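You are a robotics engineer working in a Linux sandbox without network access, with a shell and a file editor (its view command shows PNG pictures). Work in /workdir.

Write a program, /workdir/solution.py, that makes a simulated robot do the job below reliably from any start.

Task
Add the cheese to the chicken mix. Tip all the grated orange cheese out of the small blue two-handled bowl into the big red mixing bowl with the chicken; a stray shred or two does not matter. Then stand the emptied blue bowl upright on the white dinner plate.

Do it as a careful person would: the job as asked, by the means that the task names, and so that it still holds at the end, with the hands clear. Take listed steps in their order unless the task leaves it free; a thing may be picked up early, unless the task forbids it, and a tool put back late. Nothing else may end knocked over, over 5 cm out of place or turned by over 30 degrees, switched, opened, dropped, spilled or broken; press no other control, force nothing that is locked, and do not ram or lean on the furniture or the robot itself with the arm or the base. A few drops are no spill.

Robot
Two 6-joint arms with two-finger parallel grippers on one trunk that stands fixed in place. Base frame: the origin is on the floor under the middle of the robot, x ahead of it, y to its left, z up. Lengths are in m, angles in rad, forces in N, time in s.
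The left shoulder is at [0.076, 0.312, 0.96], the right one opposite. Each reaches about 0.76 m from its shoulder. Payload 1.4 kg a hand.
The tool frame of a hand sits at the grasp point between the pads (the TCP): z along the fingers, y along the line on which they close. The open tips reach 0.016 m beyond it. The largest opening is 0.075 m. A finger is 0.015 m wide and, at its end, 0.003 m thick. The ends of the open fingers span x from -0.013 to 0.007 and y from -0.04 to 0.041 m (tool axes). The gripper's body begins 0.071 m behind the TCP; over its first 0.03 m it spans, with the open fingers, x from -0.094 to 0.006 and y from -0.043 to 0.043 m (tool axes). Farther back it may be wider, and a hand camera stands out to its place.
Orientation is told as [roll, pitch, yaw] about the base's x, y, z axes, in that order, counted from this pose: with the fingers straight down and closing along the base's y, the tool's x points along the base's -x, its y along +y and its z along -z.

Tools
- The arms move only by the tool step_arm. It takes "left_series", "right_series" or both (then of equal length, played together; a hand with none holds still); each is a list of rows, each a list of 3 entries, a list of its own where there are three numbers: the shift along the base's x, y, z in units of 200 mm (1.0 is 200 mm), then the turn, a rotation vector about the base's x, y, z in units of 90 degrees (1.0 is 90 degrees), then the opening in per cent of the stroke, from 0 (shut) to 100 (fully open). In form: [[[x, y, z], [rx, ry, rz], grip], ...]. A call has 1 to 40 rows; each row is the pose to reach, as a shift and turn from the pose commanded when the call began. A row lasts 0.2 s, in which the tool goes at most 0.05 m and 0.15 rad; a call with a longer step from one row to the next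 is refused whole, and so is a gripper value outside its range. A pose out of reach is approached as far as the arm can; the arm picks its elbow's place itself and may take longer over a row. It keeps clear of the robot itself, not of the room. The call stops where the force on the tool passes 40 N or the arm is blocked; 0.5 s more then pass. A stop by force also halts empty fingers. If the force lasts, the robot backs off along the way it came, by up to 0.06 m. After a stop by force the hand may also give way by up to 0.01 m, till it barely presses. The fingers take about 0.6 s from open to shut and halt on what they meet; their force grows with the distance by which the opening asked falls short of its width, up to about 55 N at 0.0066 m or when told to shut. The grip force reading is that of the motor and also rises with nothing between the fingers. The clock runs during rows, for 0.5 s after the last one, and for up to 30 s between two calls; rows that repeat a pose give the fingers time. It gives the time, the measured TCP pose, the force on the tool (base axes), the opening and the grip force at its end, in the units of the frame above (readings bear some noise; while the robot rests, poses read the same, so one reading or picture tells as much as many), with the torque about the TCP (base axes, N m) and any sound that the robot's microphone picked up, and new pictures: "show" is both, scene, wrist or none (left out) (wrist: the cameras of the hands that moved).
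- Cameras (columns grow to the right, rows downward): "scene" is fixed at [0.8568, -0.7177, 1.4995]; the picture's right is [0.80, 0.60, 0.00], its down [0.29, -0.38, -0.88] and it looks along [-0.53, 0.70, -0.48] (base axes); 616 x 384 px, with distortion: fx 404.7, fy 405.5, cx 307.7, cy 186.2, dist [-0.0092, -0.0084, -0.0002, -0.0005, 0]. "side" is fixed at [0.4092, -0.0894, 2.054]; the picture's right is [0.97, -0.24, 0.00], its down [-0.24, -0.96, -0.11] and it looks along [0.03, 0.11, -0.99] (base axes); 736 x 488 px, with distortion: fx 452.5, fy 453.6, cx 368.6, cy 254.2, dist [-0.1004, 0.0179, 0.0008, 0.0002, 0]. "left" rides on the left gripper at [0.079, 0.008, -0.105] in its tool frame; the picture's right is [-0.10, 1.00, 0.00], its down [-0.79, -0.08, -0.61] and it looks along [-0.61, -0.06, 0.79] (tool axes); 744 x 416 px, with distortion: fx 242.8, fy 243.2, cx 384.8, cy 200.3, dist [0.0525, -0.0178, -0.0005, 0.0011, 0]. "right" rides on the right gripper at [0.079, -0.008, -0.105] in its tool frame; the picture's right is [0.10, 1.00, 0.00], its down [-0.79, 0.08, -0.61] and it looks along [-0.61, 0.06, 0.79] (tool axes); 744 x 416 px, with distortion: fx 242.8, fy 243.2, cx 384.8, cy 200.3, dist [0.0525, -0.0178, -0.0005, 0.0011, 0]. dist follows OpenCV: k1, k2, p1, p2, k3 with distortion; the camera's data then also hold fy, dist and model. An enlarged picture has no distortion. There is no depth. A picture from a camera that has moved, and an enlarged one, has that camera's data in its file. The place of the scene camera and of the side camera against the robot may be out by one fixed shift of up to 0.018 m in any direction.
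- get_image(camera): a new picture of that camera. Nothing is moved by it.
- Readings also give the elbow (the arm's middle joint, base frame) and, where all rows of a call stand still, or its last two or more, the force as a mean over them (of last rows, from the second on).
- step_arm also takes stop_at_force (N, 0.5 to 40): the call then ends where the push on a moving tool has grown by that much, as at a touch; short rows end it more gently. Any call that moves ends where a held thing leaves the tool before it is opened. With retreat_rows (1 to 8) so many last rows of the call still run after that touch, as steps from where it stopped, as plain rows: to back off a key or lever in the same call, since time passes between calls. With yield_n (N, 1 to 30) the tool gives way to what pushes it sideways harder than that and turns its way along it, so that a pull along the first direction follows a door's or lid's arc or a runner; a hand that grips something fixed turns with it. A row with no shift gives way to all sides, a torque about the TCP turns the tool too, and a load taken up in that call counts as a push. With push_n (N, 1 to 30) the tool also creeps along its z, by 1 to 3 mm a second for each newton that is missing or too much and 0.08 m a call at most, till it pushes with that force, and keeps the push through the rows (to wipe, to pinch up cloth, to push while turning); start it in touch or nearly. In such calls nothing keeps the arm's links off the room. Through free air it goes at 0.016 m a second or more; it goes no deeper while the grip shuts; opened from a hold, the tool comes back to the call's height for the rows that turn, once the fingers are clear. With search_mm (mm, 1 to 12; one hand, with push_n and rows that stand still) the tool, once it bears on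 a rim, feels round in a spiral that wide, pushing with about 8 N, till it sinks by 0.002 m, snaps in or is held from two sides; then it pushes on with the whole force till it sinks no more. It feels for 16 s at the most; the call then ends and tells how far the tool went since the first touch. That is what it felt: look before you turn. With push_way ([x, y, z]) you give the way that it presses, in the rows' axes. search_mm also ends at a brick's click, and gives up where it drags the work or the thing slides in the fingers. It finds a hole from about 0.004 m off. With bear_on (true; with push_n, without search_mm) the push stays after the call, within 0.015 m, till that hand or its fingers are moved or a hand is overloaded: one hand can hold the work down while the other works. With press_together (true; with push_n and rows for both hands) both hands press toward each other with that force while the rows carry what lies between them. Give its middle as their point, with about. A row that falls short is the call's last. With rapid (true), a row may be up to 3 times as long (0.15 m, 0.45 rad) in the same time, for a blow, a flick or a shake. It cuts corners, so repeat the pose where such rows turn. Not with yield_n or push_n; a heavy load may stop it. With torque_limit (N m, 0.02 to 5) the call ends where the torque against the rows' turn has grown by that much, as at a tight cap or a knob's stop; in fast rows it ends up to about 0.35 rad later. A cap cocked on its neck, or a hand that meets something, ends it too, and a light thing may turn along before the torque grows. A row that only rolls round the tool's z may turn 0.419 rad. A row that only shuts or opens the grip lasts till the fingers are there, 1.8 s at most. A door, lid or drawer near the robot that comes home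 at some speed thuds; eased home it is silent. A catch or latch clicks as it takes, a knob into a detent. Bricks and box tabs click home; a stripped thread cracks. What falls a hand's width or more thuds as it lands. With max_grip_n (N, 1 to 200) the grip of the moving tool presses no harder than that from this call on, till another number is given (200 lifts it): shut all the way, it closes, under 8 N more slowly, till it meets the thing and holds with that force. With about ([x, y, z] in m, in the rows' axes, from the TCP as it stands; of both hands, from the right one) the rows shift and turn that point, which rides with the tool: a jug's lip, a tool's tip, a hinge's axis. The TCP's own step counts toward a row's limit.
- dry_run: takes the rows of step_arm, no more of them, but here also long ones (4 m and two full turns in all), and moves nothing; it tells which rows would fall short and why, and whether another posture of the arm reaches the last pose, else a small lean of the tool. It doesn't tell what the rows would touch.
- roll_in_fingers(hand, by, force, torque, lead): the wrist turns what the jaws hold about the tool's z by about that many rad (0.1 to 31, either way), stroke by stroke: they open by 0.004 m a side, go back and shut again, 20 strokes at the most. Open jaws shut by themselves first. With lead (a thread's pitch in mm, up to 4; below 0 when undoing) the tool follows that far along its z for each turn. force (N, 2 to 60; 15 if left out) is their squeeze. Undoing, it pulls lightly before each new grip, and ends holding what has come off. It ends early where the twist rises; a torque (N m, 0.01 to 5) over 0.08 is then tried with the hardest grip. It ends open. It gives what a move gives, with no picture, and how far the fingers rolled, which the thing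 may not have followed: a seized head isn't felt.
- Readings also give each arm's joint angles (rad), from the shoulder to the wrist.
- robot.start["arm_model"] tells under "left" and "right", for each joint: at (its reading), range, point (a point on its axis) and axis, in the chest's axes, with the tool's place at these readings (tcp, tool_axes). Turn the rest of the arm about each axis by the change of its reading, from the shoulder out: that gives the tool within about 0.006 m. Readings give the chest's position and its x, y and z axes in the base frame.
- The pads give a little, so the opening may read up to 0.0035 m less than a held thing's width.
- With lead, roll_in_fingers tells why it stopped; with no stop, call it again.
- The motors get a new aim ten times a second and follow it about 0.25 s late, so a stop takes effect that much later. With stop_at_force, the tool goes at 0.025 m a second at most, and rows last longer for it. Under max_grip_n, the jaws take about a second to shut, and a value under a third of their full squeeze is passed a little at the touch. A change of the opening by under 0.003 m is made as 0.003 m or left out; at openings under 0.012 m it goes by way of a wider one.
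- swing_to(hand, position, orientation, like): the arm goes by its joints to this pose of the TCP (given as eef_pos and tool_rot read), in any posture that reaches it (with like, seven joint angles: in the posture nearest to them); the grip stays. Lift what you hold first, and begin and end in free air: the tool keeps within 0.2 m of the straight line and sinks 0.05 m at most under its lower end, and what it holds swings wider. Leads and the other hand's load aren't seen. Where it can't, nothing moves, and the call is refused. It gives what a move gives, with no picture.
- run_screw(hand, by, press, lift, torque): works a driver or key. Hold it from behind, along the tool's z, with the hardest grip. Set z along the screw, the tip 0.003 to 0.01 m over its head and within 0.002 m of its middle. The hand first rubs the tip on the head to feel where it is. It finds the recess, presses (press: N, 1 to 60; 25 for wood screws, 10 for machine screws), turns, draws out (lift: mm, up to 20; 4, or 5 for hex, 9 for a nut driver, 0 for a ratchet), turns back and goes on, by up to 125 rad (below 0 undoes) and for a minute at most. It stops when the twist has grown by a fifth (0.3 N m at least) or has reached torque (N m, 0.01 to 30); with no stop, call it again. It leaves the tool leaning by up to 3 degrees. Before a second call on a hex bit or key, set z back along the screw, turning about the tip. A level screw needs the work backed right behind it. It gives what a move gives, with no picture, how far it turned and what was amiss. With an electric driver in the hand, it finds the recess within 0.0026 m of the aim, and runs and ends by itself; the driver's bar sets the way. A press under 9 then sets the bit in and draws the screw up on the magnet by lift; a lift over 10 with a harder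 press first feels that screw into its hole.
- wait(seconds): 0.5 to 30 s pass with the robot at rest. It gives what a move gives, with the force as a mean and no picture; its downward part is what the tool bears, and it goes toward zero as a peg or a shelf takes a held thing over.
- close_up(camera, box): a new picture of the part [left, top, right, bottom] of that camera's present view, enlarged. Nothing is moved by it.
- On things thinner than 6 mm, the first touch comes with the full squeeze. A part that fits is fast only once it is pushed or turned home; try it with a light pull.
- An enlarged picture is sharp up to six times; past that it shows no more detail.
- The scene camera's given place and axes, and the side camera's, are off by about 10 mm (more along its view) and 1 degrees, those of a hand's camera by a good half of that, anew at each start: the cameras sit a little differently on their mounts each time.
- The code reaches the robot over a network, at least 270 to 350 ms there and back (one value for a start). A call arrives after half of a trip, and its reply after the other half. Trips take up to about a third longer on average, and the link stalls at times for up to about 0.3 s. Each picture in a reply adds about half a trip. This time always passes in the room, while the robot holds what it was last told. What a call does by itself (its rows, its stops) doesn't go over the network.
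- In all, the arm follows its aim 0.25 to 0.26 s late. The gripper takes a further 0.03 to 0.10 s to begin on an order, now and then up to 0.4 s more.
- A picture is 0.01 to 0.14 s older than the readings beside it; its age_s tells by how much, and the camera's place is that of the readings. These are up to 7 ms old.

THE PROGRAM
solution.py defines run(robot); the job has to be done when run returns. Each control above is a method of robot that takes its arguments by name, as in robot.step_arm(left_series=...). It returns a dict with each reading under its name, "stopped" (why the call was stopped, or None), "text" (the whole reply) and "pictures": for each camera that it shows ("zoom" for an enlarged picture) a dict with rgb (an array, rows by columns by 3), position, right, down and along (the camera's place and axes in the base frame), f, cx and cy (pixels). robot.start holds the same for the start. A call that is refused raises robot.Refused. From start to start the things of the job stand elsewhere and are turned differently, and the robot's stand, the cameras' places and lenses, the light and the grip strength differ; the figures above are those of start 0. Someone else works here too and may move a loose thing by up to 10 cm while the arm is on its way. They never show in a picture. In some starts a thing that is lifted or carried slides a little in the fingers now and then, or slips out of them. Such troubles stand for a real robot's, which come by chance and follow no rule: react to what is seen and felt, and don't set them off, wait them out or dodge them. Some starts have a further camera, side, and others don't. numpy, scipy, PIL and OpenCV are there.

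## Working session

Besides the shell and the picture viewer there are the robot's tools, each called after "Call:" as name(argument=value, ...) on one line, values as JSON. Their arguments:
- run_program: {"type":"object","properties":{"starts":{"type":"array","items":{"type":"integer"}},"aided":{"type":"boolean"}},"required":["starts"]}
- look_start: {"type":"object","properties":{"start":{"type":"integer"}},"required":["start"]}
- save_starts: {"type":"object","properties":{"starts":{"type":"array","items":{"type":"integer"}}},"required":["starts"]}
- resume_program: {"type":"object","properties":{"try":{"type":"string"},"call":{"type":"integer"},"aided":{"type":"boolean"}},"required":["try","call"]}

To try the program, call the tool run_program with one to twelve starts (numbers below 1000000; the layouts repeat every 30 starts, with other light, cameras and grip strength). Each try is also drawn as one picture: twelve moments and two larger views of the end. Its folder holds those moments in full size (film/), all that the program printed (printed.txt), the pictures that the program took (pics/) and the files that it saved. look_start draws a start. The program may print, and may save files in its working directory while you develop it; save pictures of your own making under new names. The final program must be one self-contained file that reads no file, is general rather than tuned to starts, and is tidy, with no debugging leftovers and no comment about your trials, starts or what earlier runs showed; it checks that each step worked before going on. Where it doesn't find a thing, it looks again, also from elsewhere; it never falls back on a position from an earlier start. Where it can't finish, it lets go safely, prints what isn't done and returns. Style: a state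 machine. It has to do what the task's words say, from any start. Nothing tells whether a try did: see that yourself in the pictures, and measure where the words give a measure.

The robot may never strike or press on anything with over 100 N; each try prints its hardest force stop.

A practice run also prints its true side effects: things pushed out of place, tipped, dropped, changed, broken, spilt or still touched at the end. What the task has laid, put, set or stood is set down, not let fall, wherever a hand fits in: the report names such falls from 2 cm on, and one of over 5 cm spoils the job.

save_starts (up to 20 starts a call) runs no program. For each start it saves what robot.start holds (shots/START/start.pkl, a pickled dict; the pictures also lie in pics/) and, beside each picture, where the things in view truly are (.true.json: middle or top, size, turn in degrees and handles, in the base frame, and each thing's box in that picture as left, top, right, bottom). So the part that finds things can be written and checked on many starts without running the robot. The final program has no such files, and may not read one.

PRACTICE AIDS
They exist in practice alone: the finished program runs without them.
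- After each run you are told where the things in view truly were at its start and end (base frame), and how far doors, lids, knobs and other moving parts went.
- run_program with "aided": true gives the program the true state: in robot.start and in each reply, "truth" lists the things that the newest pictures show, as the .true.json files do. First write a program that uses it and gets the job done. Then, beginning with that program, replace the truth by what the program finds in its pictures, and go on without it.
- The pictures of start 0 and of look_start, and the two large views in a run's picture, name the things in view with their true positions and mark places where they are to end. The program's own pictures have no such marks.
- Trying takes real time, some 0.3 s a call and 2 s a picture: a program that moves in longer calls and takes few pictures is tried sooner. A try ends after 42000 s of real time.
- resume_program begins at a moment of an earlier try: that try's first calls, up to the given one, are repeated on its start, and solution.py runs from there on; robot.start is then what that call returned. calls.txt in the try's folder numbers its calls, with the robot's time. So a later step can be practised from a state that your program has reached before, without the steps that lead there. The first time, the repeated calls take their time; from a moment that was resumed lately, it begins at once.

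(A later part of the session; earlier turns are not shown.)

View /workdir/view/h171a.png

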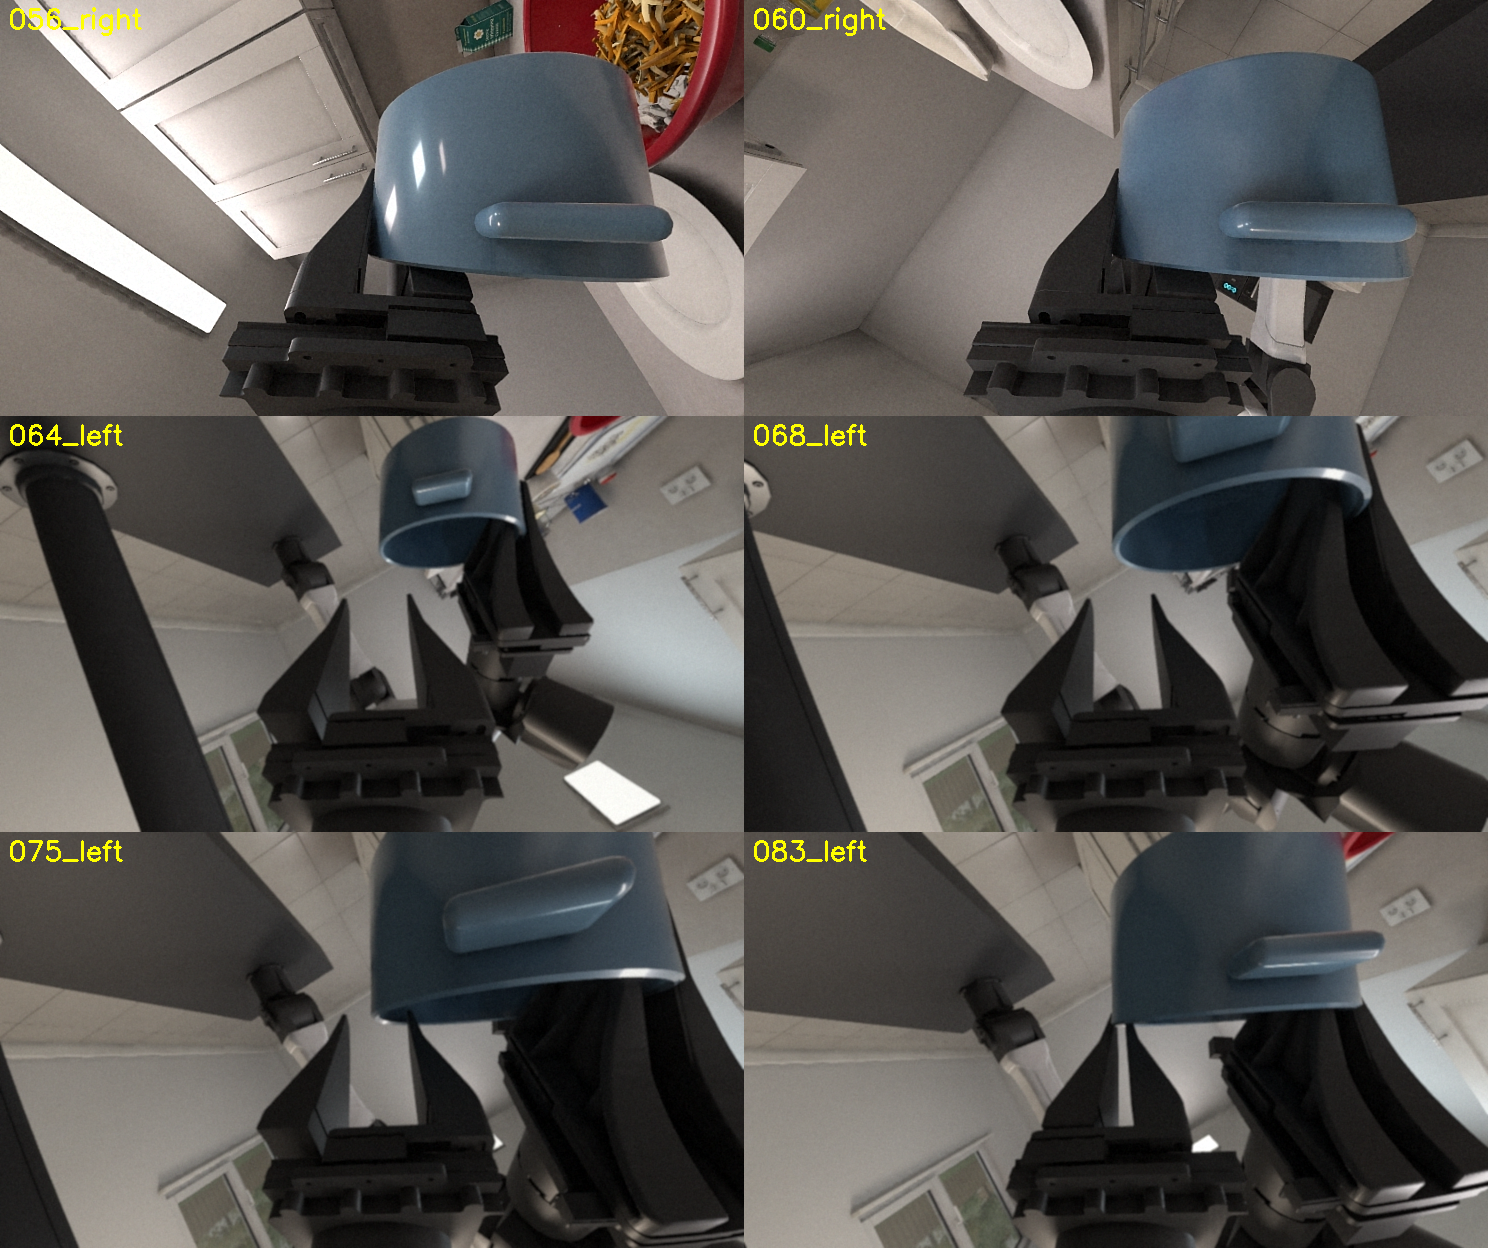

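View /workdir/view/h171b.png

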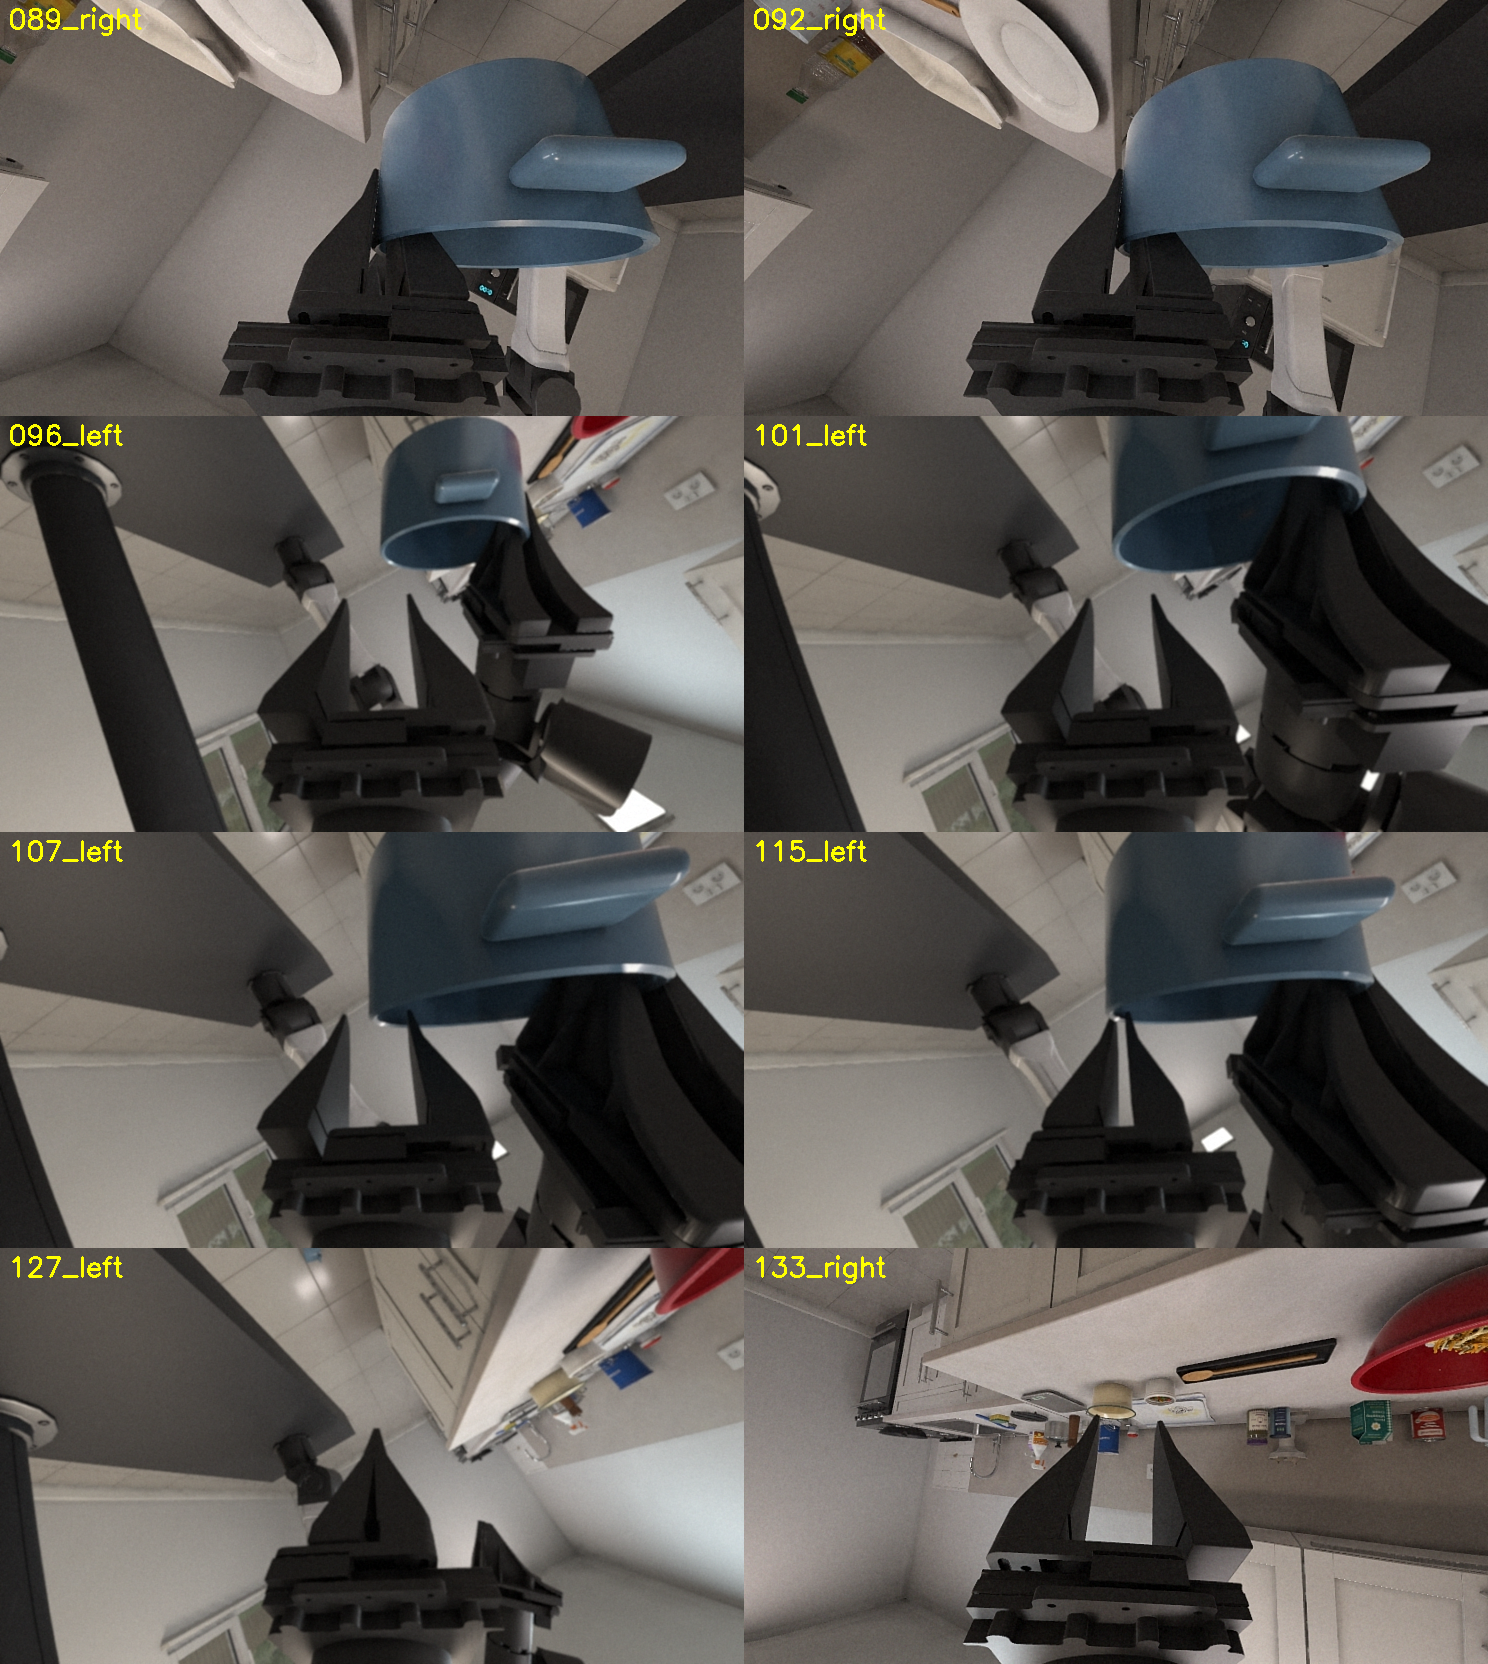

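```bash
cd /workdir; cp solution.py sol_032.py; ./mk.sh; cat dev/vision.py
```

```text
1331 solution.py


# ---------------------------------------------------------------- vision

COUNTER_Z = 0.91
CIRCLE = np.array([level(a) for a in np.linspace(0, 2 * np.pi, 72, endpoint=False)])
BEARINGS = np.array([level(a)[:2] for a in np.linspace(0, 2 * np.pi, 120, endpoint=False)])


@dataclass
class Shape:
    """A round vessel: rings of (radius, depth under the rim), its mouth's radius, its colour, how
    far from a hand that hand's camera makes it out, and the share of its edges that a true one shows."""
    rings: tuple
    mouth: float
    colour: str
    sight: float
    least_support: float

    @property
    def height(self):
        return self.rings[-1][1]


CHEESE_BOWL = Shape(((0.059, 0.0), (0.0565, 0.070), (0.0545, 0.072)), 0.0553, "blue", 0.5, 0.45)
MIXING_BOWL = Shape(((0.132, 0.0), (0.1365, 0.004), (0.103, 0.06), (0.093, 0.08), (0.072, 0.1), (0.045, 0.112)),
                    0.0, "red", 0.75, 0.65)
PLATE = Shape(((0.134, 0.0), (0.134, 0.003), (0.07, 0.025)), 0.0, "white", 0.55, 0.8)


def upright_on(axis):
    """The least turn that takes the vertical to the axis."""
    normal = np.cross(UP, axis)
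    return rot(normal * np.arctan2(np.linalg.norm(normal), axis[2]) / (np.linalg.norm(normal) + 1e-12))


class View:
    """An undistorted picture with its camera, and its colours against the room's grey."""

    def __init__(self, picture, shift=0.0):
        self.lens = np.array([[picture["f"], 0, picture["cx"]],
                              [0, picture.get("fy", picture["f"]), picture["cy"]], [0, 0, 1]])
        self.position = np.array(picture["position"]) + shift
        self.axes = np.array([picture["right"], picture["down"], picture["along"]])
        rgb = np.asarray(picture["rgb"], np.float32) + 8
        rgb = cv2.undistort(rgb, self.lens, np.array(picture.get("dist", [0.0] * 5)))
        self.valid = cv2.erode(np.uint8(rgb.min(axis=2) >= 7.9), np.ones((9, 9)), borderValue=0) > 0
        logs = np.log(cv2.GaussianBlur(np.maximum(rgb, 8), (0, 0), 0.9))
        light = logs.mean(axis=2)
        self.glare = cv2.erode(np.uint8(light > np.log(243)), np.ones((5, 5)))
        red, blue = logs[..., 0] - logs[..., 1], logs[..., 2] - logs[..., 1]
        grey = self.valid & (light > np.percentile(light, 40)) & (light < np.log(245)) & (np.hypot(red, blue) < 0.3)
        if not grey.any():
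            grey = self.valid
        self.light, red, blue = (c - np.median(c[grey]) for c in (light, red, blue))
        self.warmth = red - blue
        self.tint = {"blue": np.clip(blue - red, 0, 0.35) * (blue > -0.04) * (blue < 0.5),
                     "red": np.clip(red / 3, 0, 0.35) * (blue > -0.2),
                     "orange": np.clip(-blue / 3, 0, 0.35) * (red > 0.05),
                     "white": np.zeros_like(light)}

    def within(self, origin, axes):
        """The same view, told in another frame."""
        view = copy.copy(self)
        view.position, view.axes = (self.position - origin) @ axes, self.axes @ axes
        return view

    def hide(self, points):
        """Leave out what the convex body with these corners covers."""
        self.valid = self.valid & (cv2.dilate(np.uint8(self.hull(points)), np.ones((7, 7))) == 0)

    def masks(self, colour):
        """Where this colour is strong; and where it is at least faint, with highlights bridged."""
        for least, gap in ((0.17, 3), (0.1, 7)):
            mask = cv2.morphologyEx(np.uint8((self.tint[colour] > least) & self.valid), cv2.MORPH_CLOSE, np.ones((gap, gap)))
            yield cv2.morphologyEx(mask, cv2.MORPH_OPEN, np.ones((2, 2)))

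    def project(self, points):
        seen = (np.asarray(points) - self.position) @ self.axes.T @ self.lens.T
        return seen[..., :2] / np.maximum(seen[..., 2:], 0.01)

    def ray(self, pixel):
        return unit(self.axes.T @ np.linalg.solve(self.lens, [pixel[0], pixel[1], 1.0]))

    def hull(self, points):
        """Mask of the convex body with these corners."""
        mask = np.zeros(self.valid.shape, np.uint8)
        corners = np.clip(self.project(points), -5000, 5000).astype(np.float32)
        cv2.fillConvexPoly(mask, np.round(cv2.convexHull(corners)).astype(np.int32), 1)
        return (mask > 0) & self.valid

    def sample(self, image, pixels):
        return cv2.remap(np.float32(image), np.float32(pixels), None, cv2.INTER_LINEAR)

    def slope(self, image, lines, normals):
        """The image's slope along each line of pixels, and across it."""
        dx, dy = (self.sample(cv2.Sobel(np.float32(image), -1, *d) / 8 * self.valid, lines) for d in ((1, 0), (0, 1)))
        return dx * normals[:, :1] + dy * normals[:, 1:], np.abs(dy * normals[:, :1] - dx * normals[:, 1:])


def camera_shift(arm, replies):
    """Where the hand's camera really sits against its open fingertips, in tool axes; None if unclear."""
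    tips = np.array([[0.006, side * (arm.opening / 2 + 0.002), 0.016] for side in (-1, 1)])
    position, axes = arm.pose
    views = [View(reply["pictures"][arm.side]) for reply in replies]
    view, light = views[-1], np.minimum(np.max([each.light for each in views], axis=0), -0.2)
    expected = view.project(position + tips @ axes.T)
    across = unit(expected[1] - expected[0])
    found = []
    for side, pixel in zip((-1, 1), expected):
        wedge = np.array([[-2, 0], [-5, 16], [-5, 28], [21, 28], [2, 0]]) @ [side * across, [-across[1], across[0]]]
        finger = np.zeros((81, 81), np.uint8)
        cv2.fillPoly(finger, [np.round(wedge + 40).astype(np.int32)], 1)
        around = cv2.dilate(finger, np.ones((7, 7))) - finger
        finger[62:] = around[62:] = 0
        kernel = np.float32(around / around.sum() - finger / finger.sum())
        corner = np.round(pixel).astype(int) - 32
        match = cv2.filter2D(light, -1, kernel)[corner[1]:corner[1] + 65, corner[0]:corner[0] + 65]
        found.append(corner + cv2.minMaxLoc(match)[3])
    fit = least_squares(lambda shift: (view.project(position + (tips - shift) @ axes.T) - found).ravel(), np.zeros(3))
    return fit.x if np.abs(fit.fun).max() < 4 and np.linalg.norm(fit.x) < 0.03 else None


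@dataclass
class Body:
    """A vessel's place: its rim's middle and its axis. `support` is the share of its edges seen there."""
    shape: Shape
    centre: np.ndarray
    axis: np.ndarray
    support: float = 0.0

    def ring(self, radius, depth=0.0):
        return self.centre + radius * CIRCLE @ upright_on(self.axis).T - depth * self.axis

    def points(self):
        return np.vstack([self.ring(*ring) for ring in self.shape.rings])

    def moved(self, change):
        """Shifted by the first three numbers and tilted by the last two."""
        return Body(self.shape, self.centre + change[:3], unit(upright_on(self.axis) @ [change[3], change[4], 1.0]))

    def handles(self, azimuth):
        """The corners of the cheese bowl's two handles, if they point along this azimuth."""
        box = np.array([[x, y, z] for x in (0.059, 0.076) for y in (-0.016, 0.016) for z in (-0.009, -0.019)])
        return [self.centre + box @ (upright_on(self.axis) @ rot(UP * a)).T for a in (azimuth, azimuth + np.pi)]

    def levelled(self, pivot, skew=0.0):
        """The place on the counter, once the hand's errors of tilt and of heading (`skew`) about
        the pivot are taken out. The axis stays as seen: it tells that hand which way is up."""
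        arm, rim = self.centre - pivot, COUNTER_Z + self.shape.height
        rows = np.array([[0, 1, 0.0], [-1, 0, 0], [arm[1], -arm[0], 0], [1, 0, 0], [0, 1, 0]])
        misses = np.array([-self.axis[0], -self.axis[1], rim - self.centre[2], 0, 0])
        weights = 1 / np.array([0.03, 0.03, 0.012, 0.06, 0.06])
        turn = np.linalg.lstsq(rows * weights[:, None], misses * weights, rcond=None)[0]
        return Body(self.shape, pivot + rot(UP * skew) @ rot(turn) @ arm, self.axis, self.support)

    def around(self, view, pixels, doubt):
        """The body moved till its outline runs through most of these pixels."""
        def misfit(change, scale):
            reach = (view.project(self.moved(change).points()) @ BEARINGS.T).max(axis=0)
            gaps = (some @ BEARINGS.T - reach).max(axis=1)
            gaps = np.sign(gaps) * scale * np.sqrt(np.log1p((gaps / scale) ** 2))
            return np.concatenate([gaps * np.sqrt(8 / len(some)), change / doubt])

        some, change = pixels[::1 + len(pixels) // 200], np.zeros(5)
        for scale in (12, 5):
            change = least_squares(misfit, change, args=(scale,), x_scale=doubt, max_nfev=15).x
        return self.moved(change)

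    def edges(self, view):
        """Points on the outline and the mouth, their outward normals in the picture, and which is which."""
        loops = [(self.points(), 1)]
        if self.shape.mouth and (view.position - self.centre) @ self.axis > 0.004:
            loops.append((self.ring(self.shape.mouth), -1))
        points, normals, kinds = [], [], []
        for loop, kind in loops:
            pixels = np.float32(np.clip(view.project(loop), -3000, 3000))
            order = cv2.convexHull(pixels, returnPoints=False)[:, 0]
            sides = pixels[np.roll(order, -1)] - pixels[order]
            lengths = np.linalg.norm(sides, axis=1) + 1e-6
            steps = np.linspace(0, lengths.sum(), int(max(lengths.sum() / 5, 60)), endpoint=False)
            side = np.searchsorted(np.cumsum(lengths), steps, side="right")
            share = 1 - (np.cumsum(lengths)[side] - steps) / lengths[side]
            points.append(loop[order][side] + share[:, None] * (loop[np.roll(order, -1)] - loop[order])[side])
            normals.append(sides[side, ::-1] * [1, -1] / lengths[side, None])
            kinds.append(np.full(len(side), kind))
        return np.vstack(points), np.vstack(normals), np.concatenate(kinds)

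    def snapped(self, view, doubt, reaches=(16, 6, 3)):
        """The body moved onto the picture's edges; `doubt` tells how far off it may be."""
        body, change, dice = self, np.zeros(5), np.random.default_rng(0)
        for reach in reaches:
            points, normals, kinds = body.edges(view)
            pixels = view.project(points)
            seen = np.flatnonzero(view.sample(view.valid, pixels[:, None])[:, 0] > 0.99)
            if len(seen) < 25:
                return Body(self.shape, self.centre, self.axis)
            seen = seen[::1 + len(seen) // 300]
            points, normals, kinds, pixels = points[seen], normals[seen], kinds[seen, None], pixels[seen]
            offsets = np.arange(-reach - 2, reach + 2.1, 0.5)
            lines = pixels[:, None] + offsets[:, None] * normals[:, None]
            light, light_across = view.slope(view.light, lines, normals)
            tint, tint_across = view.slope(view.tint[self.shape.colour], lines, normals)
            contrast = -light if self.shape is PLATE else np.where(kinds > 0, np.abs(light), light)
            strength = np.maximum(contrast - light_across, 0) + np.maximum(-kinds * tint - tint_across, 0)
            peak = (strength >= np.roll(strength, 1, axis=1)) & (strength > np.roll(strength, -1, axis=1))
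            peak[:, [0, -1]] = False
            weights = peak * strength**2 / (strength**2 + 0.015**2)
            best = np.argsort(-weights, axis=1)[:, :5]
            gaps, weights = offsets[best], np.take_along_axis(weights, best, axis=1)

            plane = upright_on(body.axis)
            ways = [np.eye(3)[k] for k in range(3)]
            ways += [np.cross(np.cross(body.axis, plane[:, k]), points - body.centre) for k in range(2)]
            gain = np.array([np.sum((view.project(points + 1e-4 * way) - pixels) * normals, axis=1) / 1e-4 for way in ways]).T
            worth, firm = 40 / len(points), np.diag(doubt**-2.0)
            spread = np.linalg.inv(gain.T @ gain / len(points) * 12 / reach**2 + firm)
            steps = dice.multivariate_normal(np.zeros(5), spread, 60 if reach > 3 else 2)
            steps[0] = 0
            for width in (max(reach / 4, 1.0), max(reach / 6, 1.0), max(reach / 8, 1.0), 1.2, 1.0, 1.0, 1.0):
                match = weights * np.exp(-0.5 * ((gaps - (steps @ gain.T)[..., None]) / (1.3 * width)) ** 2)
                gap, match = gaps[np.arange(len(gaps)), match.argmax(axis=2)], match.max(axis=2)
                pull = match * worth / width**2
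                steps = np.linalg.solve(np.einsum("sn,ni,nj->sij", pull, gain, gain) + firm,
                                        ((pull * gap) @ gain - firm @ change)[..., None])[..., 0]
            winner = np.argmax(1.7 * worth * match.sum(axis=1) - 0.5 * np.sum(((change + steps) / doubt) ** 2, axis=1))
            body, change = body.moved(steps[winner]), change + steps[winner]
            body.support = float(np.maximum(match[winner], 0.7 * view.sample(view.glare, pixels[:, None])[:, 0]).mean())
        return body


def doubts(shift, tilt):
    return np.array([shift] * 3 + [tilt] * 2)


def blobs(view, mask):
    """For each patch of the mask: its middle, its area and its outline within the picture."""
    inside = cv2.erode(np.uint8(view.valid), np.ones((5, 5))) > 0
    for outline in cv2.findContours(mask, cv2.RETR_EXTERNAL, cv2.CHAIN_APPROX_NONE)[0]:
        moments = cv2.moments(cv2.convexHull(outline))
        pixels = outline[:, 0]
        pixels = pixels[inside[pixels[:, 1], pixels[:, 0]]]
        if cv2.contourArea(outline) > 200 and len(pixels) > 30:
            yield np.array([moments["m10"], moments["m01"]]) / moments["m00"], moments["m00"], np.float64(pixels)


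def standing(view, shape):
    """Vessels of this shape and colour that stand on the counter."""
    found = []
    for middle, area, pixels in (blob for mask in view.masks(shape.colour) for blob in blobs(view, mask)):
        ray = view.ray(middle)
        if ray[2] > -0.15:
            continue
        centre = view.position + ray * (COUNTER_Z + 0.6 * shape.height - view.position[2]) / ray[2]
        guess = Body(shape, centre + 0.4 * shape.height * UP, UP)
        if 0.3 < area / max(view.hull(guess.points()).sum(), 1) < 2.2:
            found.append(guess.around(view, pixels, doubts(0.04, 0.04)).snapped(view, doubts(0.02, 0.05), (10, 4, 3)))
            found.append(guess.snapped(view, doubts(0.02, 0.05)))
    return [body for body in found if tinted(view, body)]


def tinted(view, body):
    """Whether most of the vessel's outer wall shows its colour."""
    wall = view.hull(body.points()) & ~view.hull(body.ring(body.shape.rings[0][0]))
    return wall.sum() < 100 or np.mean(view.tint[body.shape.colour][wall] > 0.08) > 0.55


def near(view, guess, doubt):
    """The vessel that covers most of the guess's outline, or None."""
    inside, fits = view.hull(guess.points()), []
    for mask in view.masks(guess.shape.colour):
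        count, labels = cv2.connectedComponents(mask)
        shares = np.bincount(labels[inside], minlength=count)
        shares[0] = 0
        patches = [pixels for _, _, pixels in blobs(view, np.uint8(shares > 0.1 * shares.max())[labels])]
        if patches and shares.max() > 0.15 * max(inside.sum(), 500):
            fits.append(guess.around(view, np.vstack(patches), doubt * [1, 1, 1, 0.4, 0.4]))
    if not fits:
        return None
    away = np.append(unit(guess.centre - view.position), [0, 0]) * doubt
    fits += [guess.moved(share * away) for share in (0, -1.3, 1.3)]
    return max((body.snapped(view, doubt) for body in fits), key=lambda body: body.support)


def plates(view, pivot, pitch):
    """Plates on the counter, which may seem pitched so far about the pivot: rings
    of edges in a top view, white within."""
    cell, turn = 0.004, rot(unit(view.axes[0] * [1, 1, 0]) * pitch)
    grid = np.stack(np.meshgrid(np.arange(0.2, 0.95, cell), np.arange(-0.3, 0.75, cell), [COUNTER_Z + PLATE.height]), axis=-1)
    grid = pivot + (grid[:, :, 0] - pivot) @ turn.T
    pixels = view.project(grid)
    seen = cv2.erode(view.sample(view.valid, pixels), np.ones((5, 5))) > 0.99
    light = cv2.GaussianBlur(view.sample(view.light, pixels), (0, 0), 0.7)
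    edge = (cv2.Sobel(light, -1, 1, 0) + 1j * cv2.Sobel(light, -1, 0, 1)) / 8
    edge = seen * edge / np.hypot(np.abs(edge), 0.015)
    white = np.float32(seen & (light > -0.35) & (view.sample(sum(view.tint.values()), pixels) < 0.2))
    span = np.arange(-42, 43) * cell
    offset = span + 1j * span[:, None]
    disc = np.float32(np.abs(offset) < 0.11)
    whiteness = cv2.filter2D(white, -1, disc) / (cv2.filter2D(np.float32(seen), -1, disc) + 0.1 * disc.sum())
    votes = []
    for radius in np.arange(0.118, 0.155, 0.008):
        ring = -np.exp(-0.5 * ((np.abs(offset) - radius) / 0.005) ** 2 + 1j * np.angle(offset))
        ring /= np.abs(ring).sum()
        votes.append(sum(cv2.filter2D(np.float32(part(edge)), -1, np.float32(part(ring))) for part in (np.real, np.imag)))
    votes, found = np.max(votes, axis=0) * (whiteness > 0.5), []
    for _ in range(3):
        best = grid[np.unravel_index(votes.argmax(), votes.shape)]
        if votes.max() > 0.08:
            found.append(Body(PLATE, best, turn @ UP).snapped(view, doubts(0.025, 0.04)))
        votes[np.linalg.norm(grid - best, axis=2) < 0.08] = 0
    return [plate for plate in found if plain_brim(view, plate)]


def plain_brim(view, plate):
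    """Whether a fair part of the plate's brim is in view, and evenly white."""
    brim = view.project(np.array([plate.ring(0.122, 0.002), plate.ring(0.108, 0.005)]))
    seen = view.sample(view.valid, brim) > 0.99
    light, tint = (view.sample(image, brim)[seen] for image in (view.light, sum(view.tint.values())))
    return seen.mean() > 0.5 and np.mean((tint > 0.2) | (light < np.percentile(light, 75) - 0.3)) < 0.15


HANDLE_AZIMUTHS = rad(np.arange(0, 180, 5))


def handle_votes(view, bowl):
    """For each azimuth: how blue the picture is where the handles would stand out."""
    free = cv2.dilate(np.uint8(view.hull(bowl.points())), np.ones((3, 3))) == 0
    blueness = (np.minimum(view.tint["blue"], 0.26) - 0.13) * free
    scale = np.sum((bowl.centre - view.position) ** 2)
    return np.array([scale * sum(blueness[view.hull(box)].sum() for box in bowl.handles(a)) for a in HANDLE_AZIMUTHS])


def sighting(view, shape, pivot, reach=None):
    """The best vessel of this shape that stands upright within the arms' range, or None."""
    if shape is PLATE:
        found = [plate for pitch in rad([0, -5, 5]) for plate in plates(view, pivot, pitch)]
    else:
        found = standing(view, shape)
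    found = [body for body in found
             if body.support > shape.least_support and body.axis[2] > 0.96
             and abs(body.centre[2] - COUNTER_Z - shape.height) < 0.02 + 0.13 * np.linalg.norm(body.centre - pivot)
             and np.linalg.norm((body.centre - pivot)[:2]) < (reach or shape.sight)
             and 0.25 < body.centre[0] < 0.88 and abs(body.centre[1]) < 0.7]
    return max(found, default=None,
               key=lambda body: body.support - 2 * abs(body.levelled(pivot).centre[2] - COUNTER_Z - shape.height))
```

Call:
run_program(starts=[171,166], aided=true)

```text
start 171: the program ran to its end; ended at 443 s after 211 calls; force stops 1, the hardest at 44 N; side effects: none; picture: runs/033_start171/film.png
truly, at the start (base frame, m): cheese bowl middle [0.555, -0.357, 0.946], turned 97.0 degrees; mixing bowl middle [0.67, -0.08, 0.966], turned -90.0 degrees; dinner plate middle [0.619, 0.23, 0.922], turned -89.0 degrees; top worktop unit drawer middle [0.708, 0.32, 0.78], slid to 0.0 (shut 0.0, open 0.475); right pan cupboard door middle [0.509, -0.553, 0.511], turned to 0.0 degrees (shut 0.0, open 108.0)
truly, at the end (base frame, m): cheese bowl middle [0.622, 0.225, 0.952], turned -112.0 degrees; mixing bowl middle [0.67, -0.079, 0.966], turned -91.0 degrees; dinner plate middle [0.619, 0.23, 0.922], turned -89.0 degrees
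truly, parts that move: top worktop unit drawer slides from 0 (shut) to 475 (open) mm: 0 at the start, 0 to 0 on the way, 0 at the end; right pan cupboard door turns from 0 (shut) to 108 (open) degrees: 0 at the start, 0 to 0 on the way, 0 at the end; second worktop unit drawer slides from 0 (shut) to 475 (open) mm: 0 at the start, 0 to 0 on the way, 0 at the end
hand_over: the fingers have not got the wall well
   !! 90 step_arm stopped in row 3 (left hand): the held thing left the tool; the commanded pose is now the measured one []
hand_over: stopped in row 3 (left hand): the held thing left the tool; the commanded pose is now the measured one
hand_over: the fingers have not got the wall well
   !! 146 step_arm stopped in row 1 (left hand): the held thing left the tool; the commanded pose is now the measured one []
hand_over: stopped in row 1 (left hand): the held thing left the tool; the commanded pose is now the measured one
   !! 182 step_arm stopped in row 14 (right hand): the force on the tool passed its limit at 44 N (the readings are from after the stop); the commanded pose is 
withdraw: stopped in row 14 (right hand): the force on the tool passed its limit at 44 N (the readings are from after the stop); the commanded pose is now the m
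   !! 191 step_arm stopped in row 7 (left hand): the arm was blocked; the commanded pose is now the measured one ['row 6 (row 6: the arm is stretched; short by 
shake_out: stopped in row 7 (left hand): the arm was blocked; the commanded pose is now the measured one
states prepare survey find pick pour inspect pour inspect hand_over recover hand_over recover hand_over recover hand_over recover hand_over withdraw recover sha

start 166: the program ran to its end; ended at 288 s after 119 calls; force stops 0; side effects: none; picture: runs/033_start166/film.png
truly, at the start (base frame, m): cheese bowl middle [0.574, -0.381, 0.946], turned 176.0 degrees; mixing bowl middle [0.67, -0.08, 0.966], turned -90.0 degrees; dinner plate middle [0.574, 0.254, 0.922], turned 84.0 degrees; top worktop unit drawer middle [0.708, 0.32, 0.78], slid to 0.0 (shut 0.0, open 0.475); right pan cupboard door middle [0.509, -0.553, 0.511], turned to 0.0 degrees (shut 0.0, open 108.0)
truly, at the end (base frame, m): cheese bowl middle [0.579, 0.254, 0.952], turned 42.0 degrees; mixing bowl middle [0.67, -0.08, 0.966], turned -90.0 degrees; dinner plate middle [0.574, 0.254, 0.922], turned 84.0 degrees
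truly, parts that move: top worktop unit drawer slides from 0 (shut) to 475 (open) mm: 0 at the start, 0 to 0 on the way, 0 at the end; right pan cupboard door turns from 0 (shut) to 108 (open) degrees: 0 at the start, 0 to 0 on the way, 0 at the end; second worktop unit drawer slides from 0 (shut) to 475 (open) mm: 0 at the start, 0 to 0 on the way, 0 at the end
states prepare survey find pick pour inspect set_back find pick pour inspect hand_over withdraw shake_out seek_plate place check
```

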